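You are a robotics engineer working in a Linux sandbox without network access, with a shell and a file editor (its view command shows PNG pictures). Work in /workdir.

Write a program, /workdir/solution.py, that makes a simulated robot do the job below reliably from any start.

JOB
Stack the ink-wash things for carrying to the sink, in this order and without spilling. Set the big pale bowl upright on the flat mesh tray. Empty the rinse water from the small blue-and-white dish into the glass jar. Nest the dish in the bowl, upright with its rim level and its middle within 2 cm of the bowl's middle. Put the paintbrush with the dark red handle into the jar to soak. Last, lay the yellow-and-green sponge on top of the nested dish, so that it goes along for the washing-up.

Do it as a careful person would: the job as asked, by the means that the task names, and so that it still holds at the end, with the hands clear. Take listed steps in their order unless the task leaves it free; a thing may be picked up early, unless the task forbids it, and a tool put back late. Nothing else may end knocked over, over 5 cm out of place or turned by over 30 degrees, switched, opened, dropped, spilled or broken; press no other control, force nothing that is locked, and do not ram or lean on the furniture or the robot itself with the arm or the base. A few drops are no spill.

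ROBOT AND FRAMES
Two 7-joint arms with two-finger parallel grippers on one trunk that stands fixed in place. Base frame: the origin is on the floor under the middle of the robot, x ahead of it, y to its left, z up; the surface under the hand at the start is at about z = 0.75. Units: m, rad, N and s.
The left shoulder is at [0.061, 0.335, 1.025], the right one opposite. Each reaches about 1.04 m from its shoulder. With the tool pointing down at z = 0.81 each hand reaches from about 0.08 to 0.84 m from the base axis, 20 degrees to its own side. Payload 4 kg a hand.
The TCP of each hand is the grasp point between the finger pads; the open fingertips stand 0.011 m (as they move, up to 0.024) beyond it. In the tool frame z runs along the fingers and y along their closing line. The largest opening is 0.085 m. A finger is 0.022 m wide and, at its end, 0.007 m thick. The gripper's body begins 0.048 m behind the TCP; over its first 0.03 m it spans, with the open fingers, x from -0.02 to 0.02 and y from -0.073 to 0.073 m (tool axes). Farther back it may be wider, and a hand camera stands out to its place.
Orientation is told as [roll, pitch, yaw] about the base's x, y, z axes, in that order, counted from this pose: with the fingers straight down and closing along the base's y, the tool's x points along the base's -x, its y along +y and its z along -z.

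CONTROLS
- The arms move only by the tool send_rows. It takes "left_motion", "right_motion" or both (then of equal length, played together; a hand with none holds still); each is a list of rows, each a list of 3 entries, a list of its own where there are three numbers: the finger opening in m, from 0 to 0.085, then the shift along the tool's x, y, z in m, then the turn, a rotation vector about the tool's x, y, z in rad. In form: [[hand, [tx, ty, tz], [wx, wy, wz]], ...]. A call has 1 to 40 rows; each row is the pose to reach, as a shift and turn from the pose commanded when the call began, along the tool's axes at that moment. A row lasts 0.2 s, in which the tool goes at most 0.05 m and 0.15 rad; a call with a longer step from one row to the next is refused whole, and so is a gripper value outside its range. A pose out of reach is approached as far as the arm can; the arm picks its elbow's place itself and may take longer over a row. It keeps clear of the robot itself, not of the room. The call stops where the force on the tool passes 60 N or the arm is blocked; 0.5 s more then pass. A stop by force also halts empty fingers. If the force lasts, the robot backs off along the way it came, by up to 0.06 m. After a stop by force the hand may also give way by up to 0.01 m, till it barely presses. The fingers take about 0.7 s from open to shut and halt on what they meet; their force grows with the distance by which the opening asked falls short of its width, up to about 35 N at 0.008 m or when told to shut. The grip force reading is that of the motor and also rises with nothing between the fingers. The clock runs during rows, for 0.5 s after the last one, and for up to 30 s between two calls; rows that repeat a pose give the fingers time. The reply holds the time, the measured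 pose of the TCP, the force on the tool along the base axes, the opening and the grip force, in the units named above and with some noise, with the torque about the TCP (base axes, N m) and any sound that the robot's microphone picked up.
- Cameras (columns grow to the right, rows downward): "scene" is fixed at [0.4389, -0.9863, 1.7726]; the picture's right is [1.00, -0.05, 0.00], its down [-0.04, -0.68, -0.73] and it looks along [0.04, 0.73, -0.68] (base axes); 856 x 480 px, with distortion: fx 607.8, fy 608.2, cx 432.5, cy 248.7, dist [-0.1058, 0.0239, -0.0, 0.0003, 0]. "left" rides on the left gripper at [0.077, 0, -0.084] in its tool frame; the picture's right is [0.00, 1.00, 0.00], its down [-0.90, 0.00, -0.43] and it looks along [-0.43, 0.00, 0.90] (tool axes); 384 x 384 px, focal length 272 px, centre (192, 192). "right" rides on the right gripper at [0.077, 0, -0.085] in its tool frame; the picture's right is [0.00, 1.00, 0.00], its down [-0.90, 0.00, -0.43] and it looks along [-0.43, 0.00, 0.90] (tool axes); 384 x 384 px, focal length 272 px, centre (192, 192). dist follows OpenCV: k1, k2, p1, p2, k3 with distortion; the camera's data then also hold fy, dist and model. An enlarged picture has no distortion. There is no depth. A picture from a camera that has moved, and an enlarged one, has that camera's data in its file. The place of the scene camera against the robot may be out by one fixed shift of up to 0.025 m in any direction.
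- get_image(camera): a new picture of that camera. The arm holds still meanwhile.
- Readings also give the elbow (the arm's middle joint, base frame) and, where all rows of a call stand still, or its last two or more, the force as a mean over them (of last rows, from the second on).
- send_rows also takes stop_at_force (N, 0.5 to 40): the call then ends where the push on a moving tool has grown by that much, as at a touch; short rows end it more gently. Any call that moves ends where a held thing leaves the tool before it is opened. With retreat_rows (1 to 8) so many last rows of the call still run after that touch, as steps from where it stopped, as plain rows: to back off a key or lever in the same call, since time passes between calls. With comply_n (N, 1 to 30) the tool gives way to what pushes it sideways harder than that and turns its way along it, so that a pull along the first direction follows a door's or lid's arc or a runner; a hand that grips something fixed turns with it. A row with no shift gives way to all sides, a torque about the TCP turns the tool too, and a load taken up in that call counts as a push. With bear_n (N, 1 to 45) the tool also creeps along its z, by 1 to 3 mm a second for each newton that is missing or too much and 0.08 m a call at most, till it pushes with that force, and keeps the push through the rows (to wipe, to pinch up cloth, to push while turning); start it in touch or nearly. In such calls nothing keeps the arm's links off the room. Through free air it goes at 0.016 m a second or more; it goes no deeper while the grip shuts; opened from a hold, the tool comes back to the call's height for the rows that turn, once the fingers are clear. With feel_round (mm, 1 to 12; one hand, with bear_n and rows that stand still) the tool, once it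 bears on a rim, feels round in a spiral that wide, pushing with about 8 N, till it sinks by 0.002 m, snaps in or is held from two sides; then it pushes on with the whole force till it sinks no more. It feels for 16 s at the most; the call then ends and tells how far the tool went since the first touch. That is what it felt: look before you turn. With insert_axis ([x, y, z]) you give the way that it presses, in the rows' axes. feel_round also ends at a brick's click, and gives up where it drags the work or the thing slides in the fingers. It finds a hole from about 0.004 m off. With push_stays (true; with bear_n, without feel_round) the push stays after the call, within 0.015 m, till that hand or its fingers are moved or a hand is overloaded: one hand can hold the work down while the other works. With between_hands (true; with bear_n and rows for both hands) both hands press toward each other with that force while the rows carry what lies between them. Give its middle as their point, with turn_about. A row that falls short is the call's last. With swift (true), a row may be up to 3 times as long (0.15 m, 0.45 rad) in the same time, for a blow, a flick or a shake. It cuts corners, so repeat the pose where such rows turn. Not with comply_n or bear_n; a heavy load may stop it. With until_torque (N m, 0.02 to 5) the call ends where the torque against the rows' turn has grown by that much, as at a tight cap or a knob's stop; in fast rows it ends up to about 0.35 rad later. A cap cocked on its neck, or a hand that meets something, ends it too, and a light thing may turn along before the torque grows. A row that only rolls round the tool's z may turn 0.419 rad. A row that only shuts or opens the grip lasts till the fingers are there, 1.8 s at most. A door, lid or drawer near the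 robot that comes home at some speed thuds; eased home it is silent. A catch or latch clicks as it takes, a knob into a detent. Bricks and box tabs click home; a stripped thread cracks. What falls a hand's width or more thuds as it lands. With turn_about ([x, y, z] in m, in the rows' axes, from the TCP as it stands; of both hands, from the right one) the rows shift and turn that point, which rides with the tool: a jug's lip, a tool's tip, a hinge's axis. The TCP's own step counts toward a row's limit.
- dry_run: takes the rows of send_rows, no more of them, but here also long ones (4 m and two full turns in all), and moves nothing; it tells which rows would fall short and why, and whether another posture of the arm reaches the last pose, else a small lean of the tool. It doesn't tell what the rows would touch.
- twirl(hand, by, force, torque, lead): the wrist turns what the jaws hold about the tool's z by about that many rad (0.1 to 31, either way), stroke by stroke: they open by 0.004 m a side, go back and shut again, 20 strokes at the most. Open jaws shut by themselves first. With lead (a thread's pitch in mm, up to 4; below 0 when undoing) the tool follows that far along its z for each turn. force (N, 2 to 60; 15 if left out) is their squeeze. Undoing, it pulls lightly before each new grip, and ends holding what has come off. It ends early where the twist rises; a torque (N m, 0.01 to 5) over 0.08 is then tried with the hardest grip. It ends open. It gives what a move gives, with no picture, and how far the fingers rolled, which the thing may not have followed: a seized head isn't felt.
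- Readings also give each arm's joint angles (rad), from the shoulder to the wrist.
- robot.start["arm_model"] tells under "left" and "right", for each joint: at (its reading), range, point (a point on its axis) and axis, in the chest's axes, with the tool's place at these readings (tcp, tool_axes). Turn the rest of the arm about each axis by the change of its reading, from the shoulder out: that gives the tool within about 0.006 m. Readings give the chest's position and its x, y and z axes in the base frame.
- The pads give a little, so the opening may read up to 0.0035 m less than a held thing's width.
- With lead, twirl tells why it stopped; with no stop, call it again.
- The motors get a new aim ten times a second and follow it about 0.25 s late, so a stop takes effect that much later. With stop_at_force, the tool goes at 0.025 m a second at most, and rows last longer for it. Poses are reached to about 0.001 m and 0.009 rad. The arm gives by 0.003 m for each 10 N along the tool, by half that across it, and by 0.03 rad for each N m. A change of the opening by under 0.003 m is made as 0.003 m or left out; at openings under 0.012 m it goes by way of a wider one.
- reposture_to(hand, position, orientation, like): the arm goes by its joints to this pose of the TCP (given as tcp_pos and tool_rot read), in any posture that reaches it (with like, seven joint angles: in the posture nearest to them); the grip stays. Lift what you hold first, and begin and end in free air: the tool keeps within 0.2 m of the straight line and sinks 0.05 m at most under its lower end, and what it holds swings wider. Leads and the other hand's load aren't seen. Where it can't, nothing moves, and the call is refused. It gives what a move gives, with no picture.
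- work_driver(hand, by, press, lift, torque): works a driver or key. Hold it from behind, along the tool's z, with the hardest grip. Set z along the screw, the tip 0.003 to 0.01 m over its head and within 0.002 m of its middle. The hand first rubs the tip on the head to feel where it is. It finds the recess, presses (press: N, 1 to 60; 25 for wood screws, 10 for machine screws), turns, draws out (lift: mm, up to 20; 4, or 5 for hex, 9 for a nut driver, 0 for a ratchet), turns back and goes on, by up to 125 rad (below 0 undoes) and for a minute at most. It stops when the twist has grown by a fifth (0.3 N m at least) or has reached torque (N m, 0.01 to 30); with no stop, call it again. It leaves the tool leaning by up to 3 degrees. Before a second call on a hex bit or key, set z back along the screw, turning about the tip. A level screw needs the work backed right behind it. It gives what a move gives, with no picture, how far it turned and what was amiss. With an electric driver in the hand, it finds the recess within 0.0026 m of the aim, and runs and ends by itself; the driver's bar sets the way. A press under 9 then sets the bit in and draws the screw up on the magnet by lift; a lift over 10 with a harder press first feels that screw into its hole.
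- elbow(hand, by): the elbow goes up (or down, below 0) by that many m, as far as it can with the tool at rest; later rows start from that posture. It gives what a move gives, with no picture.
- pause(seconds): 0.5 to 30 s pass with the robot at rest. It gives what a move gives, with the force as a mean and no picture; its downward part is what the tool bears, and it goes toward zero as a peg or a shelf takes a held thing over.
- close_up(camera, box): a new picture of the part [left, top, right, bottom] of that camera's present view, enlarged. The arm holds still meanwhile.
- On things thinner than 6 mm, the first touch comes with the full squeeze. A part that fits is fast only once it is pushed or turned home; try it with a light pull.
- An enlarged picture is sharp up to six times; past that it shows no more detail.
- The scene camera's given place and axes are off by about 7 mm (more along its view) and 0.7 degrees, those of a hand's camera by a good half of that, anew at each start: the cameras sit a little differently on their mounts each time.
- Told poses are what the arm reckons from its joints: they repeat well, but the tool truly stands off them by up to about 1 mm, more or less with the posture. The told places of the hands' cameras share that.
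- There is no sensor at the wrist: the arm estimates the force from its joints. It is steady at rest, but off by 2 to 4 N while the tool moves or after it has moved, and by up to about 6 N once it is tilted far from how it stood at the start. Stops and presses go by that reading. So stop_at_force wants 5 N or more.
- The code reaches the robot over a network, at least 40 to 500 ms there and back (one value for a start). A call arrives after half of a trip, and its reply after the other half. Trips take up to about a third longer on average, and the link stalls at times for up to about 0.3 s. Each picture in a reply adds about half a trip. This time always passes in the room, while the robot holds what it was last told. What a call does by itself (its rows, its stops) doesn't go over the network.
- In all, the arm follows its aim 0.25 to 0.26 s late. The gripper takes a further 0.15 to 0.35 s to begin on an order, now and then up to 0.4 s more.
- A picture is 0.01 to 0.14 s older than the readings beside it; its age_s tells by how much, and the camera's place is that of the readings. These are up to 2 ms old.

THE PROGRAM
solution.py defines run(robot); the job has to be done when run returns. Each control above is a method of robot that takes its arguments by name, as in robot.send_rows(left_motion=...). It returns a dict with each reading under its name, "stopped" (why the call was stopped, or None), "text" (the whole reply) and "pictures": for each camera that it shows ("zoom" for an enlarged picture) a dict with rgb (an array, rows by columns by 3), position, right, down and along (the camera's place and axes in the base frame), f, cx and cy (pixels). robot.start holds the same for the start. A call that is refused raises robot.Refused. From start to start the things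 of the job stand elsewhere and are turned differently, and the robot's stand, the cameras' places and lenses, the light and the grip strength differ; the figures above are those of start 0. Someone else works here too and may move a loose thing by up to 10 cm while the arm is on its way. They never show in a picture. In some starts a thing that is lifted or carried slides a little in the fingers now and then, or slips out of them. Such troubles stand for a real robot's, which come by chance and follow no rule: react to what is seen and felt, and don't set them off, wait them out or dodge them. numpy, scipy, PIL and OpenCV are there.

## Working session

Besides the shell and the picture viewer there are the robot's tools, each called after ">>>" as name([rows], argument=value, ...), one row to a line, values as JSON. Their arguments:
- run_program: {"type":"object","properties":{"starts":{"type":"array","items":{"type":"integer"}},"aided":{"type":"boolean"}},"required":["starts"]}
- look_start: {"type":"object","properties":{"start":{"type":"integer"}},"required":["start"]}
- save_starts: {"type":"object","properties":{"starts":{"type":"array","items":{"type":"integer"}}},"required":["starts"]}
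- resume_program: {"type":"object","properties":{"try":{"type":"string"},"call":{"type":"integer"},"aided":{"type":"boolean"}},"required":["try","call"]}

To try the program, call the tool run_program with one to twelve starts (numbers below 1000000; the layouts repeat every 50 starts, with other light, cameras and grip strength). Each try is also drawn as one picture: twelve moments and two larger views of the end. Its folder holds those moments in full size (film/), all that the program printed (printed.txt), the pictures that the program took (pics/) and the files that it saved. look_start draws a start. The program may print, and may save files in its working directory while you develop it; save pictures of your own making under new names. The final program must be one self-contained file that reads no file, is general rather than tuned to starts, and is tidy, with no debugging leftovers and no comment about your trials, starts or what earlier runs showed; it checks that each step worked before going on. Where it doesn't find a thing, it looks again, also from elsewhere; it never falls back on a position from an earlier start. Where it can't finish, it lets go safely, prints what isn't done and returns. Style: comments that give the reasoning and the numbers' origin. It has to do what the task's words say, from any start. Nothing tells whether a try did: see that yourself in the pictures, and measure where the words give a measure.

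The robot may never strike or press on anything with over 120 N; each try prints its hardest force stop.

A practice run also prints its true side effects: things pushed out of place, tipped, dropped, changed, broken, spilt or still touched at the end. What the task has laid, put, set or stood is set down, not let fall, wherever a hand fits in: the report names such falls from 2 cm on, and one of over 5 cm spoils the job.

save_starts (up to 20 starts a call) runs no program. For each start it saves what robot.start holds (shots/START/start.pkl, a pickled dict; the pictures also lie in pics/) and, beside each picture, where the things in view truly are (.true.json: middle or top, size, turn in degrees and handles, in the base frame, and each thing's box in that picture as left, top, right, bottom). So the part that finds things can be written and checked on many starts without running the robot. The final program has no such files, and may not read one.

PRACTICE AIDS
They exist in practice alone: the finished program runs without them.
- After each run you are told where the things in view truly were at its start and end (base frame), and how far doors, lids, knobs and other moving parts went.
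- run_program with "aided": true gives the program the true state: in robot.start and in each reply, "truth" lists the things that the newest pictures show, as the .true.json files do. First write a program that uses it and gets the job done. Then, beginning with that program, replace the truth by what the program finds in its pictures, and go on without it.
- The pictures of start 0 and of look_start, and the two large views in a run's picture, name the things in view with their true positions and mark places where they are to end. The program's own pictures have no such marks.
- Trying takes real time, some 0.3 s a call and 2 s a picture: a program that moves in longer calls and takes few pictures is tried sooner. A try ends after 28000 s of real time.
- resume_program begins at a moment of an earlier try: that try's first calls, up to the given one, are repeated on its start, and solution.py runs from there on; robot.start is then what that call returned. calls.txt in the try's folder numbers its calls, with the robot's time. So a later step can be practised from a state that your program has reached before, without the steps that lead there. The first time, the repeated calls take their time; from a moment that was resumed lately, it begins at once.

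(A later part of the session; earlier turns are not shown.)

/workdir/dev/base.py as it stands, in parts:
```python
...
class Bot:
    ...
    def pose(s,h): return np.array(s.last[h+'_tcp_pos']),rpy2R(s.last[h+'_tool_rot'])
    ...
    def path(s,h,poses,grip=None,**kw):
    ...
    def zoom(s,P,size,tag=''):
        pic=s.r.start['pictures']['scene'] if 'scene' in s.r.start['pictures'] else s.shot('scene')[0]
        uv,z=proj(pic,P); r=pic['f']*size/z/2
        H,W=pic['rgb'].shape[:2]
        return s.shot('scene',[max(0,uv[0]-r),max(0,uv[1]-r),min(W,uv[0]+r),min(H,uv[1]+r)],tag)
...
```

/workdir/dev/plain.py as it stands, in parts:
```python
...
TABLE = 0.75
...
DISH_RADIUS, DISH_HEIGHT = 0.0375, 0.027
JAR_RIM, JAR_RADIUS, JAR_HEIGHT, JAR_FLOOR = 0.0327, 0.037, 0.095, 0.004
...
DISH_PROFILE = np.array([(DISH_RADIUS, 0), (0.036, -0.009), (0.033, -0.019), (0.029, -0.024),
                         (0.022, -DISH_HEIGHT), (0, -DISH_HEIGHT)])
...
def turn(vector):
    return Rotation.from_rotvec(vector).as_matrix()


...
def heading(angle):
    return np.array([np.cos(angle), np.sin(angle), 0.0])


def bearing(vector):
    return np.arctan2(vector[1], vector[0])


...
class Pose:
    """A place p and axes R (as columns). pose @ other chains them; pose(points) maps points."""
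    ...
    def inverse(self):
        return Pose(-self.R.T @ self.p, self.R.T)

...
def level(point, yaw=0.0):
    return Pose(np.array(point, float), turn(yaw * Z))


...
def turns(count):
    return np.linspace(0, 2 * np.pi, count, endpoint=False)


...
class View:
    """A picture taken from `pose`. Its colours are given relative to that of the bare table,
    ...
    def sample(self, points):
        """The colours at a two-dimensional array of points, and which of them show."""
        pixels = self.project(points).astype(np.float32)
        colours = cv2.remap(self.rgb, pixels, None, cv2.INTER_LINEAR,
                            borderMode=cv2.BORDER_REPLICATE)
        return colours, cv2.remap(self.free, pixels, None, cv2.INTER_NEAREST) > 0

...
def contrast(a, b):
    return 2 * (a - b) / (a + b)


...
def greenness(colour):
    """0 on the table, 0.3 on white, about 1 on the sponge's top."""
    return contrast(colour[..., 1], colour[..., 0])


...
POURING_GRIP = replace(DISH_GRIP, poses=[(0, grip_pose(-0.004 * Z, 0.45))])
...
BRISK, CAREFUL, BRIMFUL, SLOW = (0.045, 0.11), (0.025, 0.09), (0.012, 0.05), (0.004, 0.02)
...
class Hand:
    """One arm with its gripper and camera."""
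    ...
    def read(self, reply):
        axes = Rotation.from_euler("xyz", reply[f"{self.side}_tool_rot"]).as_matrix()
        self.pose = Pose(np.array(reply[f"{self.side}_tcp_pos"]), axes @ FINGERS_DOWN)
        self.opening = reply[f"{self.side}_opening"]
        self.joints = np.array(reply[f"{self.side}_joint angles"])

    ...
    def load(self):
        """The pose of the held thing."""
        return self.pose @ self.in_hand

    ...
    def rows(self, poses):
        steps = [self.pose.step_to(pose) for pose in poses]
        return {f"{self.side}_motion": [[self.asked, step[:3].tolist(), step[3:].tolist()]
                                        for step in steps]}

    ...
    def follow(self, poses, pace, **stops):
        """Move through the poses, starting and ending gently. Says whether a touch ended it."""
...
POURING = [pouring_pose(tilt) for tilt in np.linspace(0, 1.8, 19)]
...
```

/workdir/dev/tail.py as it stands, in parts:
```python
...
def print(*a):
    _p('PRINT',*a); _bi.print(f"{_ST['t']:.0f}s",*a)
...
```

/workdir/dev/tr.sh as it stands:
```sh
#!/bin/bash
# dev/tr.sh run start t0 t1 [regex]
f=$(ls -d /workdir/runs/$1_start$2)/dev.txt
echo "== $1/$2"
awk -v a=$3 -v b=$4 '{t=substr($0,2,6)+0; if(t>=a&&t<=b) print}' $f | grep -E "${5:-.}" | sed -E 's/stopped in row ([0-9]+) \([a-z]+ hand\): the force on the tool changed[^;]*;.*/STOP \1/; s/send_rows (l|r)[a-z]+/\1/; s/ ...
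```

View /workdir/dev/m1.png

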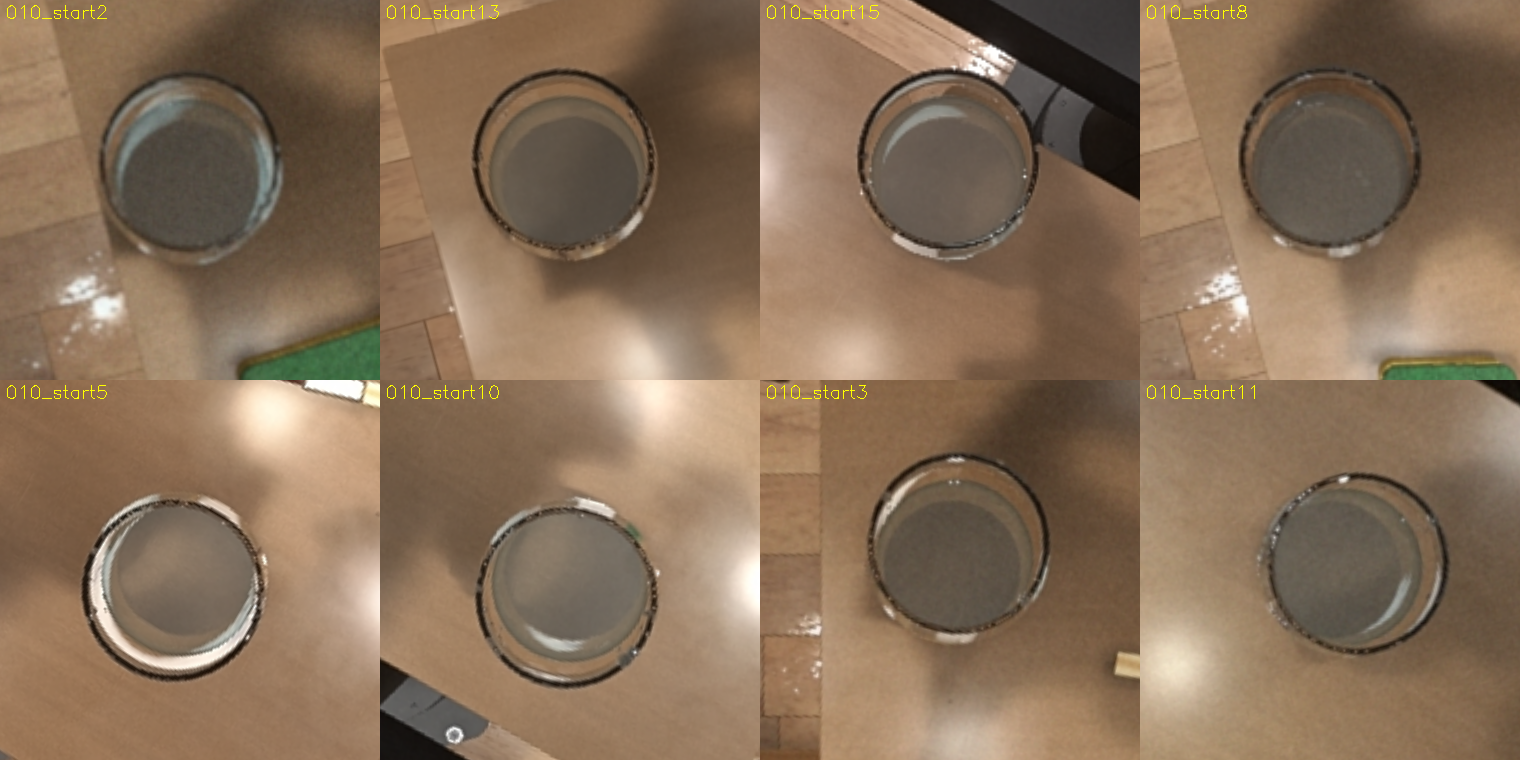

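```bash
cd /workdir && sed -n 5,12p runs/015_start13/calls.txt && cat > dev/exp_pour3.py <<'EOF'

def _pp(tilt, ahead, gap):
    rim = np.array([JAR_RIM * heading(a) for a in turns(72)])
    wall = np.vstack([np.linspace(a, b, 8) for a, b in itertools.pairwise(DISH_PROFILE)])
    for height in np.arange(0.04, -0.01, -0.0005):
        dish = Pose(np.array([ahead, 0, height]), turn(tilt * Y)) @ level(-DISH_RADIUS * X)
        x, y, z = dish.inverse()(rim).T
        if np.hypot(np.hypot(x, y)[:, None] - wall[:, 0], z[:, None] - wall[:, 1]).min() < gap or height < LOW:
            break
    return dish

def run(robot):
    pics = {c: robot.get_image(camera=c)['pictures'][c] for c in ('right',)}
    robot.start['pictures'] = pics
    hand = Hand(robot, 'right'); hand.asked = 0.06
    inh = POURING_GRIP.poses[0][1].inverse()
    dish = hand.pose @ inh
    frame = level(np.array([0.369, -0.303, TABLE + JAR_HEIGHT]), np.round(bearing(dish.R[:, 0]) / (np.pi / 12)) * np.pi / 12)
    def tool(t): return frame @ _pp(t, np.interp(t, *LIP), GAP) @ inh.inverse()
    hand.follow([tool(0), tool(0.1), tool(0.2)], BRIMFUL)
    ts = [0.2]
    while ts[-1] < 1.8: ts.append(min(1.8, ts[-1] + np.interp(ts[-1], *RATE)))
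    for k in range(1, len(ts), 40):
        hand.read(robot.send_rows(**hand.rows([tool(t) for t in ts[k:k + 40]])))
    hand.read(robot.pause(seconds=2))
    hand.follow([frame @ POURING[-1] @ inh.inverse()], SLOW)
    robot.pause(seconds=3)
    cv2.imwrite('level.png', robot.close_up(camera='right', box=[142, 0, 242, 100])['pictures']['zoom']['rgb'][..., ::-1])
    print(LIP, RATE, GAP, LOW, hand.pose.p)
EOF
cat > dev/pv.sh <<'EOF'
#!/bin/bash
# lip rate gap low
cd /workdir; (cat dev/plain.py; echo "LIP=$1; RATE=$2; GAP=${3:-0.007}; LOW=${4:-0.008}"; cat dev/exp_pour3.py) > solution.py
EOF
chmod +x dev/pv.sh; dev/pv.sh "((1.1,1.6),(0.018,0.005))" "((0,1),(0.02,0.02))"
```

```text
5 22.5 s elbow
6 27.4 s send_rows
7 29.2 s send_rows
8 31.1 s send_rows
9 36.4 s send_rows
10 41.4 s send_rows
11 43.1 s send_rows
12 50.4 s send_rows
```

>>> resume_program(try="015_start13", call=10)

```text
start 13: the program ran to its end; ended at 71 s after 8 calls; force stops 0; side effects: ink dish tipped; ink dish is still touched; picture: runs/016_start13/film.png
truly, at the start (base frame, m): water bowl middle [0.402, 0.192, 0.775], turned -178.0 degrees; mesh tray middle [0.379, 0.513, 0.758], turned 92.0 degrees; ink dish middle [0.482, -0.081, 0.763], turned -117.0 degrees; water jar middle [0.369, -0.303, 0.797], turned -101.0 degrees; water bowl top [0.402, 0.192, 0.754], turned -178.0 degrees; wash brush middle [0.527, -0.252, 0.754], turned 89.0 degrees; sponge middle [0.763, -0.293, 0.766]; list card middle [0.605, 0.035, 0.751], turned -95.0 degrees
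truly, at the end (base frame, m): water bowl middle [0.402, 0.192, 0.775], turned -178.0 degrees; mesh tray middle [0.379, 0.513, 0.758], turned 92.0 degrees; ink dish middle [0.369, -0.303, 0.893], turned 153.0 degrees; water jar middle [0.369, -0.303, 0.797], turned -101.0 degrees; water bowl top [0.402, 0.192, 0.754], turned -178.0 degrees; wash brush middle [0.527, -0.252, 0.754], turned 89.0 degrees; sponge middle [0.763, -0.293, 0.766]; wash card middle [0.615, -0.12, 0.751], turned -88.0 degrees; flower page middle [0.682, 0.323, 0.764], turned to -0.0 degrees (shut 0.0, open 184.0); sketchbook middle [0.676, 0.322, 0.761], turned -124.0 degrees; sketchbook cover middle [0.68, 0.319, 0.751], turned to -0.0 degrees (shut 0.0, open 90.0); eraser middle [0.62, 0.715, 0.756], turned -18.0 degrees; case of medium leads middle [0.712, 0.621, 0.753], turned -54.0 degrees; mixing tile middle [0.728, -0.115, 0.753], turned -93.0 degrees; list card middle [0.605, 0.035, 0.751], turned -95.0 degrees; pink ink brush pen middle [0.754, 0.303, 0.769], turned 24.0 degrees
truly, parts that move: flower page turns from 0 (shut) to 184 (open) degrees: -0 at the start, -0 to -0 on the way, -0 at the end; sketchbook cover turns from 0 (shut) to 90 (open) degrees: -0 at the start, -0 to -0 on the way, -0 at the end
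((1.1, 1.6), (0.018, 0.005)) ((0, 1), (0.02, 0.02)) 0.007 0.008 [ 0.3717 -0.2934  0.8906]
```

```bash
cd /workdir && dev/pv.sh "((1.1,1.6),(0.010,0.005))" "((0,1),(0.10,0.10))"
```

```text
(no output)
```

>>> resume_program(try="015_start13", call=10)

```text
start 13: the program ran to its end; ended at 57 s after 7 calls; force stops 0; side effects: ink dish tipped; ink dish is still touched; picture: runs/017_start13/film.png
truly, at the start (base frame, m): water bowl middle [0.402, 0.192, 0.775], turned -178.0 degrees; mesh tray middle [0.379, 0.513, 0.758], turned 92.0 degrees; ink dish middle [0.482, -0.081, 0.763], turned -117.0 degrees; water jar middle [0.369, -0.303, 0.797], turned -101.0 degrees; water bowl top [0.402, 0.192, 0.754], turned -178.0 degrees; wash brush middle [0.527, -0.252, 0.754], turned 89.0 degrees; sponge middle [0.763, -0.293, 0.766]; list card middle [0.605, 0.035, 0.751], turned -95.0 degrees
truly, at the end (base frame, m): water bowl middle [0.402, 0.192, 0.775], turned -178.0 degrees; mesh tray middle [0.379, 0.513, 0.758], turned 92.0 degrees; ink dish middle [0.369, -0.303, 0.892], turned 151.0 degrees; water jar middle [0.369, -0.303, 0.797], turned -101.0 degrees; water bowl top [0.402, 0.192, 0.754], turned -178.0 degrees; wash brush middle [0.527, -0.252, 0.754], turned 89.0 degrees; sponge middle [0.763, -0.293, 0.766]; wash card middle [0.615, -0.12, 0.751], turned -88.0 degrees; flower page middle [0.682, 0.323, 0.764], turned to -0.0 degrees (shut 0.0, open 184.0); sketchbook middle [0.676, 0.322, 0.761], turned -124.0 degrees; sketchbook cover middle [0.68, 0.319, 0.751], turned to -0.0 degrees (shut 0.0, open 90.0); eraser middle [0.62, 0.715, 0.756], turned -18.0 degrees; case of medium leads middle [0.712, 0.621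, 0.753], turned -54.0 degrees; mixing tile middle [0.728, -0.115, 0.753], turned -93.0 degrees; list card middle [0.605, 0.035, 0.751], turned -95.0 degrees; pink ink brush pen middle [0.754, 0.303, 0.769], turned 24.0 degrees
truly, parts that move: flower page turns from 0 (shut) to 184 (open) degrees: -0 at the start, -0 to -0 on the way, -0 at the end; sketchbook cover turns from 0 (shut) to 90 (open) degrees: -0 at the start, -0 to -0 on the way, -0 at the end
((1.1, 1.6), (0.01, 0.005)) ((0, 1), (0.1, 0.1)) 0.007 0.008 [ 0.3714 -0.2937  0.8901]
```

```bash
cd /workdir && python -c "
import cv2,numpy as np
a=[cv2.resize(cv2.imread(f'runs/0{n}_start13/level.png'),(500,500)) for n in (16,17)]; print(cv2.imread('runs/016_start13/level.png').shape)
cv2.imwrite('dev/m1.png',np.hstack(a))"; ls runs/016_start13/pics
```

```text
(384, 384, 3)
018_right.json
018_right.png
028_zoom.json
028_zoom.png
```

View /workdir/dev/m1.png

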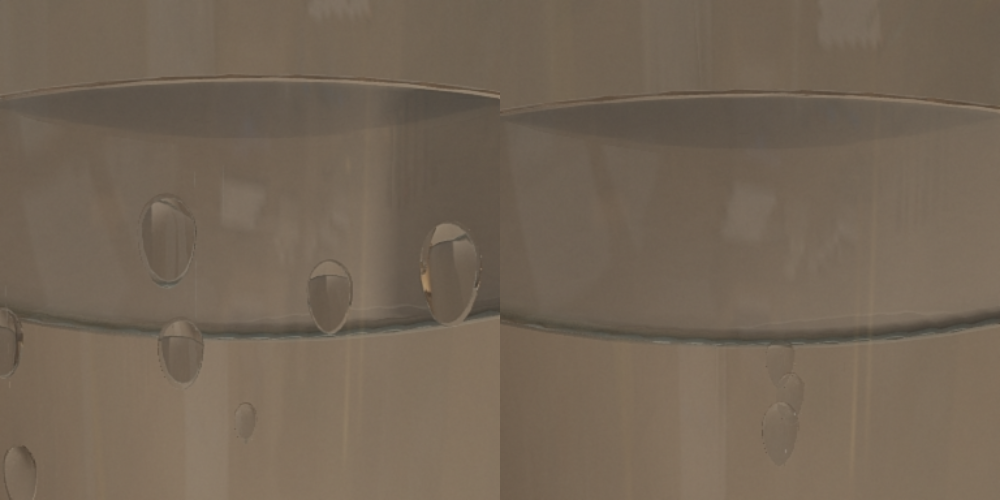

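```bash
cd /workdir && cat > dev/lev.py <<'EOF'
import sys, glob, json, cv2, numpy as np
for d in sorted(glob.glob('runs/*/level.png')):
    d=d[:-10]
    if len(sys.argv)>1 and d[5:8]<sys.argv[1]: continue
    c=json.load(open(sorted(glob.glob(d+'/pics/*zoom.json'))[-1])); im=cv2.imread(d+'/level.png').astype(float).mean(2)
    R=np.column_stack([c['right'],c['down'],c['along']]); p=np.array(c['position']); zs=[]
    for u in range(100,290,10):
        col=cv2.GaussianBlur(im[:,u-4:u+5].mean(1)[:,None],(1,0),0,sigmaY=0.7)[:,0]
        g=np.diff(col)[20:150]; k=g.argmin(); k=k+20.5+0.5*(g[k-1]-g[k+1])/(g[k-1]-2*g[k]+g[k+1])
        r=R@np.array([(u+.5-c['cx'])/c['f'],(k+.5-c['cy'])/c['f'],1]); o=p[:2]-(0.369,-0.303)
        a,b,cc=r[:2]@r[:2],o@r[:2],o@o-0.035**2; t=(-b-np.sqrt(b*b-a*cc))/a; zs.append(p[2]+t*r[2])
    print(d,open(d+'/printed.txt').read().strip()[:80].split('[')[0],'z %.2f mm  ml %.2f'%(1000*np.median(zs),(np.median(zs)-0.795)*3.8e3))
EOF
python dev/lev.py; dev/pv.sh "((1.1,1.6),(0.005,0.005))" "((0,1),(0.02,0.02))"
```

```text
runs/016_start13 ((1.1, 1.6), (0.018, 0.005)) ((0, 1), (0.02, 0.02)) 0.007 0.008  z 807.00 mm  ml 45.60
runs/017_start13 ((1.1, 1.6), (0.01, 0.005)) ((0, 1), (0.1, 0.1)) 0.007 0.008  z 807.04 mm  ml 45.77
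```

>>> resume_program(try="015_start13", call=10)

```text
start 13: the program ran to its end; ended at 70 s after 8 calls; force stops 0; side effects: ink dish tipped; ink dish is still touched; something was spilt; picture: runs/018_start13/film.png
truly, at the start (base frame, m): water bowl middle [0.402, 0.192, 0.775], turned -178.0 degrees; mesh tray middle [0.379, 0.513, 0.758], turned 92.0 degrees; ink dish middle [0.482, -0.081, 0.763], turned -117.0 degrees; water jar middle [0.369, -0.303, 0.797], turned -101.0 degrees; water bowl top [0.402, 0.192, 0.754], turned -178.0 degrees; wash brush middle [0.527, -0.252, 0.754], turned 89.0 degrees; sponge middle [0.763, -0.293, 0.766]; list card middle [0.605, 0.035, 0.751], turned -95.0 degrees
truly, at the end (base frame, m): water bowl middle [0.402, 0.192, 0.775], turned -178.0 degrees; mesh tray middle [0.379, 0.513, 0.758], turned 92.0 degrees; ink dish middle [0.369, -0.303, 0.892], turned 151.0 degrees; water jar middle [0.369, -0.303, 0.797], turned -101.0 degrees; water bowl top [0.402, 0.192, 0.754], turned -178.0 degrees; wash brush middle [0.527, -0.252, 0.754], turned 89.0 degrees; sponge middle [0.763, -0.293, 0.766]; wash card middle [0.615, -0.12, 0.751], turned -88.0 degrees; flower page middle [0.682, 0.323, 0.764], turned to -0.0 degrees (shut 0.0, open 184.0); sketchbook middle [0.676, 0.322, 0.761], turned -124.0 degrees; sketchbook cover middle [0.68, 0.319, 0.751], turned to -0.0 degrees (shut 0.0, open 90.0); eraser middle [0.62, 0.715, 0.756], turned -18.0 degrees; case of medium leads middle [0.712, 0.621, 0.753], turned -54.0 degrees; mixing tile middle [0.728, -0.115, 0.753], turned -93.0 degrees; list card middle [0.605, 0.035, 0.751], turned -95.0 degrees; pink ink brush pen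 middle [0.754, 0.303, 0.769], turned 24.0 degrees
truly, parts that move: flower page turns from 0 (shut) to 184 (open) degrees: -0 at the start, -0 to -0 on the way, -0 at the end; sketchbook cover turns from 0 (shut) to 90 (open) degrees: -0 at the start, -0 to -0 on the way, -0 at the end
((1.1, 1.6), (0.005, 0.005)) ((0, 1), (0.02, 0.02)) 0.007 0.008 [ 0.3715 -0.2934  0.8902]
```

```bash
cd /workdir && dev/pv.sh "((1.1,1.6),(0.013,0.005))" "((0,1),(0.05,0.05))"
```

```text
(no output)
```

>>> resume_program(try="015_start13", call=10)

```text
start 13: the program ran to its end; ended at 60 s after 7 calls; force stops 0; side effects: ink dish tipped; ink dish is still touched; picture: runs/019_start13/film.png
truly, at the start (base frame, m): water bowl middle [0.402, 0.192, 0.775], turned -178.0 degrees; mesh tray middle [0.379, 0.513, 0.758], turned 92.0 degrees; ink dish middle [0.482, -0.081, 0.763], turned -117.0 degrees; water jar middle [0.369, -0.303, 0.797], turned -101.0 degrees; water bowl top [0.402, 0.192, 0.754], turned -178.0 degrees; wash brush middle [0.527, -0.252, 0.754], turned 89.0 degrees; sponge middle [0.763, -0.293, 0.766]; list card middle [0.605, 0.035, 0.751], turned -95.0 degrees
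truly, at the end (base frame, m): water bowl middle [0.402, 0.192, 0.775], turned -178.0 degrees; mesh tray middle [0.379, 0.513, 0.758], turned 92.0 degrees; ink dish middle [0.369, -0.303, 0.892], turned 151.0 degrees; water jar middle [0.369, -0.303, 0.797], turned -101.0 degrees; water bowl top [0.402, 0.192, 0.754], turned -178.0 degrees; wash brush middle [0.527, -0.252, 0.754], turned 89.0 degrees; sponge middle [0.763, -0.293, 0.766]; wash card middle [0.615, -0.12, 0.751], turned -88.0 degrees; flower page middle [0.682, 0.323, 0.764], turned to -0.0 degrees (shut 0.0, open 184.0); sketchbook middle [0.676, 0.322, 0.761], turned -124.0 degrees; sketchbook cover middle [0.68, 0.319, 0.751], turned to -0.0 degrees (shut 0.0, open 90.0); eraser middle [0.62, 0.715, 0.756], turned -18.0 degrees; case of medium leads middle [0.712, 0.621, 0.753], turned -54.0 degrees; mixing tile middle [0.728, -0.115, 0.753], turned -93.0 degrees; list card middle [0.605, 0.035, 0.751], turned -95.0 degrees; pink ink brush pen middle [0.754, 0.303, 0.769], turned 24.0 degrees
truly, parts that move: flower page turns from 0 (shut) to 184 (open) degrees: -0 at the start, -0 to -0 on the way, -0 at the end; sketchbook cover turns from 0 (shut) to 90 (open) degrees: -0 at the start, -0 to -0 on the way, -0 at the end
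((1.1, 1.6), (0.013, 0.005)) ((0, 1), (0.05, 0.05)) 0.007 0.008 [ 0.3719 -0.2934  0.89  ]
```

```bash
cd /workdir && dev/pv.sh "((1.1,1.6),(0.004,0.004))" "((0,1),(0.10,0.10))"
```

```text
(no output)
```

>>> resume_program(try="015_start13", call=10)

```text
start 13: the program ran to its end; ended at 57 s after 7 calls; force stops 0; side effects: ink dish tipped; ink dish is still touched; picture: runs/020_start13/film.png
truly, at the start (base frame, m): water bowl middle [0.402, 0.192, 0.775], turned -178.0 degrees; mesh tray middle [0.379, 0.513, 0.758], turned 92.0 degrees; ink dish middle [0.482, -0.081, 0.763], turned -117.0 degrees; water jar middle [0.369, -0.303, 0.797], turned -101.0 degrees; water bowl top [0.402, 0.192, 0.754], turned -178.0 degrees; wash brush middle [0.527, -0.252, 0.754], turned 89.0 degrees; sponge middle [0.763, -0.293, 0.766]; list card middle [0.605, 0.035, 0.751], turned -95.0 degrees
truly, at the end (base frame, m): water bowl middle [0.402, 0.192, 0.775], turned -178.0 degrees; mesh tray middle [0.379, 0.513, 0.758], turned 92.0 degrees; ink dish middle [0.369, -0.303, 0.892], turned 151.0 degrees; water jar middle [0.369, -0.303, 0.797], turned -101.0 degrees; water bowl top [0.402, 0.192, 0.754], turned -178.0 degrees; wash brush middle [0.527, -0.252, 0.754], turned 89.0 degrees; sponge middle [0.763, -0.293, 0.766]; wash card middle [0.615, -0.12, 0.751], turned -88.0 degrees; flower page middle [0.682, 0.323, 0.764], turned to -0.0 degrees (shut 0.0, open 184.0); sketchbook middle [0.676, 0.322, 0.761], turned -124.0 degrees; sketchbook cover middle [0.68, 0.319, 0.751], turned to -0.0 degrees (shut 0.0, open 90.0); eraser middle [0.62, 0.715, 0.756], turned -18.0 degrees; case of medium leads middle [0.712, 0.621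, 0.753], turned -54.0 degrees; mixing tile middle [0.728, -0.115, 0.753], turned -93.0 degrees; list card middle [0.605, 0.035, 0.751], turned -95.0 degrees; pink ink brush pen middle [0.754, 0.303, 0.769], turned 24.0 degrees
truly, parts that move: flower page turns from 0 (shut) to 184 (open) degrees: -0 at the start, -0 to -0 on the way, -0 at the end; sketchbook cover turns from 0 (shut) to 90 (open) degrees: -0 at the start, -0 to -0 on the way, -0 at the end
((1.1, 1.6), (0.004, 0.004)) ((0, 1), (0.1, 0.1)) 0.007 0.008 [ 0.3717 -0.2937  0.8897]
```

```bash
cd /workdir && dev/pv.sh "((1.1,1.6),(0.016,0.005))" "((0,1),(0.10,0.10))"
```

```text
(no output)
```

>>> resume_program(try="015_start13", call=10)

```text
start 13: the program ran to its end; ended at 56 s after 7 calls; force stops 0; side effects: ink dish tipped; ink dish is still touched; picture: runs/021_start13/film.png
truly, at the start (base frame, m): water bowl middle [0.402, 0.192, 0.775], turned -178.0 degrees; mesh tray middle [0.379, 0.513, 0.758], turned 92.0 degrees; ink dish middle [0.482, -0.081, 0.763], turned -117.0 degrees; water jar middle [0.369, -0.303, 0.797], turned -101.0 degrees; water bowl top [0.402, 0.192, 0.754], turned -178.0 degrees; wash brush middle [0.527, -0.252, 0.754], turned 89.0 degrees; sponge middle [0.763, -0.293, 0.766]; list card middle [0.605, 0.035, 0.751], turned -95.0 degrees
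truly, at the end (base frame, m): water bowl middle [0.402, 0.192, 0.775], turned -178.0 degrees; mesh tray middle [0.379, 0.513, 0.758], turned 92.0 degrees; ink dish middle [0.369, -0.303, 0.892], turned 151.0 degrees; water jar middle [0.369, -0.303, 0.797], turned -101.0 degrees; water bowl top [0.402, 0.192, 0.754], turned -178.0 degrees; wash brush middle [0.527, -0.252, 0.754], turned 89.0 degrees; sponge middle [0.763, -0.293, 0.766]; wash card middle [0.615, -0.12, 0.751], turned -88.0 degrees; flower page middle [0.682, 0.323, 0.764], turned to -0.0 degrees (shut 0.0, open 184.0); sketchbook middle [0.676, 0.322, 0.761], turned -124.0 degrees; sketchbook cover middle [0.68, 0.319, 0.751], turned to -0.0 degrees (shut 0.0, open 90.0); eraser middle [0.62, 0.715, 0.756], turned -18.0 degrees; case of medium leads middle [0.712, 0.621, 0.753], turned -54.0 degrees; mixing tile middle [0.728, -0.115, 0.753], turned -93.0 degrees; list card middle [0.605, 0.035, 0.751], turned -95.0 degrees; pink ink brush pen middle [0.754, 0.303, 0.769], turned 24.0 degrees
truly, parts that move: flower page turns from 0 (shut) to 184 (open) degrees: -0 at the start, -0 to -0 on the way, -0 at the end; sketchbook cover turns from 0 (shut) to 90 (open) degrees: -0 at the start, -0 to -0 on the way, -0 at the end
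((1.1, 1.6), (0.016, 0.005)) ((0, 1), (0.1, 0.1)) 0.007 0.008 [ 0.3714 -0.2933  0.8895]
```

```bash
cd /workdir && python dev/lev.py
```

```text
runs/016_start13 ((1.1, 1.6), (0.018, 0.005)) ((0, 1), (0.02, 0.02)) 0.007 0.008  z 807.00 mm  ml 45.60
runs/017_start13 ((1.1, 1.6), (0.01, 0.005)) ((0, 1), (0.1, 0.1)) 0.007 0.008  z 807.04 mm  ml 45.77
runs/018_start13 ((1.1, 1.6), (0.005, 0.005)) ((0, 1), (0.02, 0.02)) 0.007 0.008  z 806.61 mm  ml 44.11
runs/019_start13 ((1.1, 1.6), (0.013, 0.005)) ((0, 1), (0.05, 0.05)) 0.007 0.008  z 807.04 mm  ml 45.75
runs/020_start13 ((1.1, 1.6), (0.004, 0.004)) ((0, 1), (0.1, 0.1)) 0.007 0.008  z 807.08 mm  ml 45.92
runs/021_start13 ((1.1, 1.6), (0.016, 0.005)) ((0, 1), (0.1, 0.1)) 0.007 0.008  z 807.12 mm  ml 46.07
```

```bash
cd /workdir && dev/pv.sh "((1.1,1.6),(0.022,0.009))" "((0,1),(0.10,0.10))"
```

```text
(no output)
```

>>> resume_program(try="015_start13", call=10)

```text
start 13: the program ran to its end; ended at 57 s after 7 calls; force stops 0; side effects: ink dish tipped; ink dish is still touched; picture: runs/022_start13/film.png
truly, at the start (base frame, m): water bowl middle [0.402, 0.192, 0.775], turned -178.0 degrees; mesh tray middle [0.379, 0.513, 0.758], turned 92.0 degrees; ink dish middle [0.482, -0.081, 0.763], turned -117.0 degrees; water jar middle [0.369, -0.303, 0.797], turned -101.0 degrees; water bowl top [0.402, 0.192, 0.754], turned -178.0 degrees; wash brush middle [0.527, -0.252, 0.754], turned 89.0 degrees; sponge middle [0.763, -0.293, 0.766]; list card middle [0.605, 0.035, 0.751], turned -95.0 degrees
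truly, at the end (base frame, m): water bowl middle [0.402, 0.192, 0.775], turned -178.0 degrees; mesh tray middle [0.379, 0.513, 0.758], turned 92.0 degrees; ink dish middle [0.369, -0.303, 0.892], turned 151.0 degrees; water jar middle [0.369, -0.303, 0.797], turned -101.0 degrees; water bowl top [0.402, 0.192, 0.754], turned -178.0 degrees; wash brush middle [0.527, -0.252, 0.754], turned 89.0 degrees; sponge middle [0.763, -0.293, 0.766]; wash card middle [0.615, -0.12, 0.751], turned -88.0 degrees; flower page middle [0.682, 0.323, 0.764], turned to -0.0 degrees (shut 0.0, open 184.0); sketchbook middle [0.676, 0.322, 0.761], turned -124.0 degrees; sketchbook cover middle [0.68, 0.319, 0.751], turned to -0.0 degrees (shut 0.0, open 90.0); eraser middle [0.62, 0.715, 0.756], turned -18.0 degrees; case of medium leads middle [0.712, 0.621, 0.753], turned -54.0 degrees; mixing tile middle [0.728, -0.115, 0.753], turned -93.0 degrees; list card middle [0.605, 0.035, 0.751], turned -95.0 degrees; pink ink brush pen middle [0.754, 0.303, 0.769], turned 24.0 degrees
truly, parts that move: flower page turns from 0 (shut) to 184 (open) degrees: -0 at the start, -0 to -0 on the way, -0 at the end; sketchbook cover turns from 0 (shut) to 90 (open) degrees: -0 at the start, -0 to -0 on the way, -0 at the end
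((1.1, 1.6), (0.022, 0.009)) ((0, 1), (0.1, 0.1)) 0.007 0.008 [ 0.3716 -0.2937  0.8899]
```

```bash
cd /workdir && dev/pv.sh "((1.1,1.6),(-0.002,-0.002))" "((0,1),(0.10,0.10))"
```

```text
(no output)
```

>>> resume_program(try="015_start13", call=10)

```text
start 13: the program ran to its end; ended at 57 s after 7 calls; force stops 0; side effects: ink dish tipped; ink dish is still touched; picture: runs/023_start13/film.png
truly, at the start (base frame, m): water bowl middle [0.402, 0.192, 0.775], turned -178.0 degrees; mesh tray middle [0.379, 0.513, 0.758], turned 92.0 degrees; ink dish middle [0.482, -0.081, 0.763], turned -117.0 degrees; water jar middle [0.369, -0.303, 0.797], turned -101.0 degrees; water bowl top [0.402, 0.192, 0.754], turned -178.0 degrees; wash brush middle [0.527, -0.252, 0.754], turned 89.0 degrees; sponge middle [0.763, -0.293, 0.766]; list card middle [0.605, 0.035, 0.751], turned -95.0 degrees
truly, at the end (base frame, m): water bowl middle [0.402, 0.192, 0.775], turned -178.0 degrees; mesh tray middle [0.379, 0.513, 0.758], turned 92.0 degrees; ink dish middle [0.369, -0.304, 0.892], turned 151.0 degrees; water jar middle [0.369, -0.303, 0.797], turned -101.0 degrees; water bowl top [0.402, 0.192, 0.754], turned -178.0 degrees; wash brush middle [0.527, -0.252, 0.754], turned 89.0 degrees; sponge middle [0.763, -0.293, 0.766]; wash card middle [0.615, -0.12, 0.751], turned -88.0 degrees; flower page middle [0.682, 0.323, 0.764], turned to -0.0 degrees (shut 0.0, open 184.0); sketchbook middle [0.676, 0.322, 0.761], turned -124.0 degrees; sketchbook cover middle [0.68, 0.319, 0.751], turned to -0.0 degrees (shut 0.0, open 90.0); eraser middle [0.62, 0.715, 0.756], turned -18.0 degrees; case of medium leads middle [0.712, 0.621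, 0.753], turned -54.0 degrees; mixing tile middle [0.728, -0.115, 0.753], turned -93.0 degrees; list card middle [0.605, 0.035, 0.751], turned -95.0 degrees; pink ink brush pen middle [0.754, 0.303, 0.769], turned 24.0 degrees
truly, parts that move: flower page turns from 0 (shut) to 184 (open) degrees: -0 at the start, -0 to -0 on the way, -0 at the end; sketchbook cover turns from 0 (shut) to 90 (open) degrees: -0 at the start, -0 to -0 on the way, -0 at the end
((1.1, 1.6), (-0.002, -0.002)) ((0, 1), (0.1, 0.1)) 0.007 0.008 [ 0.3713 -0.2939  0.8894]
```

```bash
cd /workdir && python dev/lev.py 022; W=190 dev/tr.sh 010 7 270 292 "chose|confirm|\] *r |fit|PRINT"; W=250 dev/tr.sh 010 9 425 456 "chose|\] *(r|elbow|repo)|PRINT" 
```

```text
runs/022_start13 ((1.1, 1.6), (0.022, 0.009)) ((0, 1), (0.1, 0.1)) 0.007 0.008  z 807.03 mm  ml 45.70
runs/023_start13 ((1.1, 1.6), (-0.002, -0.002)) ((0, 1), (0.1, 0.1)) 0.007 0.008  z 807.10 mm  ml 45.98
== 010/7
[279.1 c121] #44 confirm brush m0.95 s0.74 [0.899 -0.143 0.754] tilt 0.0 err [-0.3 2.3 0.] tt 0
[289.5 c126] PRINT Trouble: the fingers missed the brush
== 010/9
[428.9 c153] elbow right 0 [0.805 -0.339 0.818] J [0.33 1.16 0.41 0.83 0.18 1. -1.5] op 0.0852 F [-1.8, 0.7, -3.4] right hand out of reach, approached as far as the arm can: row 1
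[439.5 c158] chose 8 of 312 cost 0.00 strain [0.066 0.117] crowd [0.2, 0.2] J [0.6 0.76 0. 1.93 -0.9 0.74 2.24]
[450.6 c160] r 28 [0.459 -0.079 0.815] J [0.92 1.37 1.42 1.19 -1.19 2.05 -3.06] op 0.0476 F [0.6, 1.2, -0.4] right hand out of reach, approached as far as the arm can: row 13 (row 13: joint 6, 7 at its end (1 is at the shoulder); short by 0.018 m and
[450.6 c160] PRINT Trouble: the right arm fell short
[452.6 c161] r 13 [0.458 -0.081 0.835] J [0.92 1.32 1.41 1.19 -1.15 2.06 -3.06] op 0.0476 F [1.3, 0.9, 0.3] right hand out of reach, approached as far as the arm can: row 5 (row 5: joint 6, 7 at its end (1 is at the shoulder); short by 0.01 m and 0.0
[452.6 c161] PRINT Trouble: the right arm fell short
[454.4 c162] r 10 [0.457 -0.082 0.85] J [0.93 1.28 1.4 1.2 -1.11 2.05 -3.06] op 0.0476 F [0.0, 0.8, -0.9] right hand out of reach, approached as far as the arm can: row 4 (row 4: joint 6, 7 at its end (1 is at the shoulder); short by 0.01 m and 0.0 r
[454.4 c162] PRINT Trouble: the right arm fell short
[454.4 c162] chose 22 of 312 cost 0.00 strain [0.639 0.748] crowd [0.2, 0.2] J [1.37 0.77 0. 1.91 0.85 0.77 -2.64]
```

```bash
cd /workdir && W=170 dev/tr.sh 010 7 268 290 "chose|confirm|send_rows|elbow|fit|PRINT"; W=170 dev/tr.sh 010 9 400 451 "chose|send_rows|elbow|repos|PRINT|>"; W=200 dev/tr.sh 010 12 345 367 "chose|send_rows|elbow|repos|PRINT|confirm"
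```

```text
== 010/7
[268.8 c117] r 5 [0.849 -0.206 0.874] J [0.12 1.03 0.06 0.83 -0.26 0.84 0.56] op 0.0852 F [-0.2, 1.8, 0.0]
[268.8 c118] #43 fit brush m0.95 s1.00 [0.899 -0.144 0.754] tilt 4.5 err [0.1 0.6 -0.5] tt 0
[268.8 c118] chose 76 of 1275 cost 4.24 strain [0.286 0.799] crowd [0.2, 0.2] J [0.15 1.43 0. 0.29 -0.35 1.02 -1.81]
[273.9 c119] r 19 [0.767 -0.186 0.845] J [0.26 1.14 0.35 0.61 -0.4 1.34 -0.67] op 0.03 F [-1.9, -0.9, -0.1]
[279.1 c120] r 23 [0.872 -0.129 0.816] J [0.21 1.26 0.35 0.55 -0.76 1. -1.65] op 0.03 F [-2.1, -1.2, 1.4]
[279.1 c121] #44 confirm brush m0.95 s0.74 [0.899 -0.143 0.754] tilt 0.0 err [-0.3 2.3 0.] tt 0
[283.7 c122] r 19 [0.888 -0.113 0.781] J [0.2 1.39 0.36 0.35 -0.74 1.03 -1.74] op 0.03 F [-2.6, -0.5, 3.8]
[285.2 c123] r 3 [0.888 -0.113 0.78] J [0.2 1.39 0.36 0.36 -0.74 1.03 -1.73] op 0.014 F [-0.9, 0.2, 3.2]
[286.7 c124] r 7 [0.888 -0.114 0.78] J [0.2 1.39 0.36 0.36 -0.74 1.03 -1.73] op 0.014 F [-1.8, -0.2, 2.8] STOP 4
[287.9 c125] r 3 [0.888 -0.113 0.78] J [0.2 1.4 0.36 0.35 -0.74 1.03 -1.74] op 0.014 F [-2.2, 0.2, 3.9]
[289.5 c126] r 3 [0.889 -0.113 0.783] J [0.2 1.39 0.36 0.36 -0.74 1.02 -1.73] op 0.0 F [-1.9, -0.4, 6.9]
[289.5 c126] PRINT Trouble: the fingers missed the brush
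== 010/9
[400.8 c140] r 24 [0.287 -0.366 0.971] J [0.7 -0.19 1.08 2.25 -0.12 1.02 1.74] op 0.0852 F [0.9, -0.2, -1.1]
[403.0 c141] elbow right 0 [0.288 -0.366 0.971] J [0.23 -0.1 0.7 2.24 -0.24 1.05 1.9] op 0.0852 F [0.1, 0.7, -1.8] right hand out of reach, approached as far as the arm c
[405.9 c143] r 5 [0.365 -0.387 0.971] J [0.18 0.14 0.74 2.05 -0.41 1.11 2.06] op 0.0852 F [-2.4, 0.9, -0.3]
[405.9 c144] > lay_sponge
[405.9 c144] > take right sponge
[405.9 c144] > locate right sponge
[405.9 c144] chose 132 of 144 cost 0.00 strain [0.018 0.] crowd [0.0, 0.0] J [0.01 0.87 0. 1. 0.16 1.03 -0.6]
[411.6 c145] r 15 [0.581 -0.343 0.938] J [0.41 0.51 0.76 1.72 -0.67 0.9 1.02] op 0.0852 F [0.2, -1.4, -0.9]
[413.8 c146] elbow right 0 [0.581 -0.343 0.938] J [0.1 0.44 0.29 1.71 -0.37 0.79 0.77] op 0.0852 F [0.3, 0.3, -0.5] right hand out of reach, approached as far as the arm 
[417.7 c147] r 15 [0.796 -0.298 0.905] J [0.3 1.04 0.61 0.74 -0.4 1.22 -0.44] op 0.0852 F [-1.0, 0.5, -1.9]
[420.0 c148] elbow right 0 [0.796 -0.298 0.905] J [0.16 1. 0.17 0.72 0.02 1.19 -0.61] op 0.0852 F [0.4, 0.1, -2.4] right hand out of reach, approached as far as the arm c
[423.2 c150] r 5 [0.756 -0.369 0.906] J [0.07 0.87 0.15 1.01 0.01 1.02 -0.51] op 0.0852 F [-1.3, -0.3, -0.6]
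[423.2 c151] chose 86 of 90 cost 0.34 strain [0. 0.] crowd [0.0, 0.0] J [0.16 1.23 0. 0.77 0.62 1.01 -1.68]
[427.4 c152] r 13 [0.805 -0.339 0.818] J [0.37 1.17 0.52 0.83 0.06 0.99 -1.44] op 0.0852 F [-0.8, 0.0, -1.6]
[428.9 c153] elbow right 0 [0.805 -0.339 0.818] J [0.33 1.16 0.41 0.83 0.18 1. -1.5] op 0.0852 F [-1.8, 0.7, -3.4] right hand out of reach, approached as far as the arm c
[434.8 c155] r 21 [0.818 -0.361 0.775] J [0.29 1.24 0.4 0.78 0.17 0.95 -1.49] op 0.0852 F [-2.2, 0.9, -2.1]
[437.0 c156] r 3 [0.818 -0.361 0.778] J [0.29 1.23 0.4 0.78 0.17 0.95 -1.49] op 0.0476 F [-2.2, 0.7, 0.2]
[439.5 c157] r 7 [0.818 -0.361 0.807] J [0.29 1.19 0.4 0.78 0.17 0.99 -1.47] op 0.0476 F [-1.2, -0.6, -2.6]
[439.5 c158] > set_aside right 
[439.5 c158] chose 8 of 312 cost 0.00 strain [0.066 0.117] crowd [0.2, 0.2] J [0.6 0.76 0. 1.93 -0.9 0.74 2.24]
[447.0 c159] r 28 [0.565 -0.16 0.816] J [0.53 1.22 0.5 0.7 -0.26 1.81 -2.92] op 0.0476 F [1.4, 0.3, 0.7]
[450.6 c160] r 28 [0.459 -0.079 0.815] J [0.92 1.37 1.42 1.19 -1.19 2.05 -3.06] op 0.0476 F [0.6, 1.2, -0.4] right hand out of reach, approached as far as the arm can: ro
[450.6 c160] PRINT Trouble: the right arm fell short
[450.6 c160] > recover 
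== 010/12
[346.0 c142] r 7 [0.678 -0.177 0.803] J [0.27 1. 0.07 1.03 -0.06 1.11 -0.11] op 0.0081 F [-0.8, 0.7, -2.1]
[346.0 c143] chose 21 of 24 cost 0.00 strain [0.028 0.027 0. 0.] crowd [0.0, 0.0, 0.0, 0.0] J [-0.11 0.89 0. 1.71 -0.6 1.57 -0.32]
[352.5 c144] r 26 [0.348 -0.183 0.938] J [0.33 0.3 0.16 1.96 -0.36 1.12 -0.76] op 0.0081 F [1.9, 0.0, -1.9]
[352.5 c145] #50 confirm jar m0.81 s0.74 [0.36 -0.198 0.844] tilt 1.5 err [-1.8 0.6 0.3] tt 0
[357.2 c147] r 16 [0.332 -0.171 1.004] J [-0.02 0.64 0.09 1.73 -0.65 1.78 -0.44] op 0.0081 F [0.7, 0.5, -0.7]
[361.4 c148] r 25 [0.333 -0.171 0.963] J [-0.03 0.72 0.09 1.75 -0.65 1.7 -0.37] op 0.0081 F [-1.2, 0.8, -0.5] STOP 17
[365.8 c149] r 18 [0.333 -0.171 1.005] J [-0.02 0.64 0.09 1.72 -0.65 1.78 -0.44] op 0.0081 F [0.0, 1.2, -1.9]
[365.8 c149] PRINT Trouble: the brush has met something on its way into the jar
```

```bash
cd /workdir && W=150 dev/tr.sh 010 5 440 545 "fit|best|load|PRINT|> (insp|lay|take)" | grep -v "best jar" | head -40
```

```text
== 010/5
[441.4 c183] > inspect_stack
[445.8 c185] #55 best bowl m0.95 s0.97 [0.317 0.411 0.818] tilt 0.0 err [1.7 0.6 0.3] tt 0
[447.9 c187] #56 fit bowl m0.97 s0.97 [0.316 0.41 0.818] tilt 1.5 err [1.3 0.3 0.7] tt 0
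[447.9 c187] #56 fit sponge m0.50 s1.00 [0.316 0.411 0.826] tilt 0.5 err [1.5 -0.4 -0.6] tt None
[447.9 c187] #56 best sponge m0.50 s1.00 [0.316 0.411 0.826] tilt 0.5 err [1.5 -0.4 -0.6] tt None
[447.9 c187] > lay_sponge
[447.9 c187] > take left sponge
[450.1 c189] #57 best sponge m0.49 s1.00 [0.316 0.411 0.827] tilt 0.0 err [1.7 -0.1 -0.4] tt None
[452.4 c191] #58 fit sponge m0.49 s1.00 [0.316 0.411 0.826] tilt 0.9 err [1.7 -0.3 -0.5] tt None
[454.4 c193] #59 best sponge m0.50 s1.00 [0.316 0.411 0.827] tilt 0.0 err [1.7 0.1 -0.5] tt None
[456.6 c195] #60 fit sponge m0.50 s1.00 [0.316 0.411 0.827] tilt 0.4 err [1.9 -0. -0.3] tt None
[458.7 c197] #61 best sponge m0.48 s1.00 [0.315 0.411 0.827] tilt 0.0 err [1.4 0.1 -0.3] tt None
[460.8 c199] #62 fit sponge m0.49 s1.00 [0.316 0.411 0.826] tilt 0.4 err [1.5 -0.3 -0.6] tt None
[463.0 c201] #63 best sponge m0.60 s1.00 [0.316 0.411 0.826] tilt 0.0 err [2.1 -0.3 -1.4] tt None
[465.7 c203] #64 best sponge m0.48 s1.00 [0.315 0.411 0.827] tilt 0.0 err [1.2 -0.1 -0.5] tt None
[467.8 c205] #65 fit sponge m0.49 s1.00 [0.315 0.411 0.827] tilt 0.1 err [1.5 -0.3 -0.5] tt None
[469.8 c207] #66 best sponge m0.49 s1.00 [0.315 0.411 0.827] tilt 0.0 err [1.3 -0.1 -0.3] tt None
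[471.9 c209] #67 fit sponge m0.50 s1.00 [0.316 0.411 0.827] tilt 0.6 err [1.5 -0.3 -0.3] tt None
[474.1 c211] #68 best sponge m0.49 s1.00 [0.315 0.411 0.827] tilt 0.0 err [1.4 0.2 -0.4] tt None
[476.2 c213] #69 fit sponge m0.50 s1.00 [0.316 0.411 0.827] tilt 0.8 err [1.7 -0. -0.4] tt None
[479.9 c215] #70 best sponge m0.37 s0.55 [0.543 -0.092 0.78] tilt 0.0 err [228.9 -502.8 -46.9] tt None
[484.1 c217] #71 best sponge m0.65 s1.00 [0.315 0.411 0.825] tilt 0.0 err [1. 0.4 -2.1] tt None
[486.9 c219] #72 best sponge m0.48 s1.00 [0.315 0.411 0.827] tilt 0.0 err [1.4 0.4 0.] tt None
[489.0 c221] #73 fit sponge m0.50 s1.00 [0.316 0.411 0.827] tilt 1.0 err [1.7 -0.1 -0.2] tt None
[491.1 c223] #74 best sponge m0.49 s1.00 [0.316 0.411 0.827] tilt 0.0 err [1.7 0.4 0.2] tt None
[493.3 c225] #75 fit sponge m0.50 s1.00 [0.316 0.411 0.826] tilt 0.8 err [1.8 -0.1 -0.6] tt None
[495.3 c227] #76 best sponge m0.49 s1.00 [0.315 0.411 0.827] tilt 0.0 err [1.4 0.2 -0.2] tt None
[497.8 c229] #77 fit sponge m0.50 s1.00 [0.316 0.411 0.827] tilt 0.7 err [1.8 -0.2 -0.3] tt None
[504.7 c232] #78 best sponge m0.39 s0.50 [0.661 -0.099 0.781] tilt 0.0 err [347.4 -510. -45.5] tt None
[509.4 c234] #79 best sponge m0.34 s1.00 [0.743 0.49 0.805] tilt 0.0 err [428.5 79.2 -22.] tt None
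[514.2 c236] #80 best sponge m0.90 s0.55 [0.303 0.39 0.78] tilt 0.0 err [-11. -21.2 -46.9] tt None
[517.9 c238] #81 best sponge m0.67 s0.97 [0.315 0.411 0.826] tilt 0.0 err [1.3 -0.4 -1.2] tt None
[520.1 c240] #82 fit sponge m0.68 s0.96 [0.316 0.411 0.827] tilt 1.0 err [1.7 -0.6 -0.4] tt None
[534.2 c246] #84 load sponge NOT SEEN [0.316 0.412 0.858] tilt 1.2 err [2. 1. 2.5] tt None true in tool [0. 0.001 0.012]
[542.9 c250] PRINT Trouble: the sponge has not come along
```

```bash
cd /workdir && cat > dev/t9.py <<'EOF'
import sys,pickle,glob,re; sys.path.insert(0,'dev')
from plain import *
np.set_printoptions(precision=2,suppress=True)
for r in sorted(glob.glob('runs/010_start*')):
    L=pickle.load(open(r+'/log.pkl','rb'))
    c=[(i,f) for i,e in enumerate(L) for f in e['fits'] if f[1]=='sponge' and f[0]=='fit' and f[3][2]>0.82]
    if not c: continue
    i,f=c[0]; e=L[i]; p,R,tc=e['view']; v=View(e['pic'],Pose(p,R),tc); P=Pose(f[3],f[4])
    def col(pts): return np.median(v.sample(P(np.array(pts))[None])[0][0],0)
    xs=np.linspace(-.03,.03,15)
    top=col([(x,s*.024,0) for x in xs for s in(1,-1)]); bowl=col([(x,s*.04,0) for x in xs for s in(1,-1)])
    print(r[-7:],'m%.2f'%f[2],'tc',tc,'top',top,'g %.2f'%greenness(top),'bowl',bowl,'g %.2f'%greenness(bowl),'| G-B top %.2f bowl %.2f'%(contrast(top[1],top[2]),contrast(bowl[1],bowl[2])))
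EOF
python dev/t9.py; python dev/ov.py 4 1 010_start5 56 84 -56 -84
```

```text
start10 m0.55 tc [124.  96.  72.] top [0.46 0.86 0.75] g 0.61 bowl [0.77 0.97 1.19] g 0.23 | G-B top 0.14 bowl -0.20
start11 m0.58 tc [111.  88.  70.] top [0.51 0.97 0.79] g 0.62 bowl [1.01 1.29 1.5 ] g 0.24 | G-B top 0.20 bowl -0.15
start12 m0.57 tc [142. 119.  97.] top [0.46 0.85 0.72] g 0.59 bowl [0.98 1.22 1.46] g 0.22 | G-B top 0.16 bowl -0.18
start13 m0.64 tc [119.  93.  75.] top [0.46 0.89 0.77] g 0.64 bowl [0.57 0.72 0.85] g 0.24 | G-B top 0.15 bowl -0.16
start14 m0.55 tc [140. 113.  87.] top [0.34 0.65 0.57] g 0.64 bowl [0.89 1.15 1.43] g 0.26 | G-B top 0.13 bowl -0.22
start15 m0.55 tc [134. 105.  82.] top [0.41 0.79 0.67] g 0.64 bowl [0.82 1.03 1.25] g 0.24 | G-B top 0.16 bowl -0.19
_start2 m0.60 tc [146. 116.  90.] top [0.37 0.71 0.62] g 0.64 bowl [0.87 1.12 1.41] g 0.26 | G-B top 0.13 bowl -0.23
_start3 m0.64 tc [132. 106.  87.] top [0.47 0.92 0.79] g 0.64 bowl [0.56 0.72 0.83] g 0.24 | G-B top 0.15 bowl -0.15
_start5 m0.50 tc [139. 114.  89.] top [0.37 0.71 0.6 ] g 0.63 bowl [0.76 0.95 1.13] g 0.21 | G-B top 0.17 bowl -0.17
_start8 m0.63 tc [130. 110.  89.] top [0.44 0.85 0.74] g 0.64 bowl [0.55 0.7  0.83] g 0.24 | G-B top 0.14 bowl -0.17
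_start9 m0.59 tc [132. 107.  84.] top [0.39 0.73 0.63] g 0.61 bowl [0.68 0.86 1.04] g 0.24 | G-B top 0.15 bowl -0.19
```

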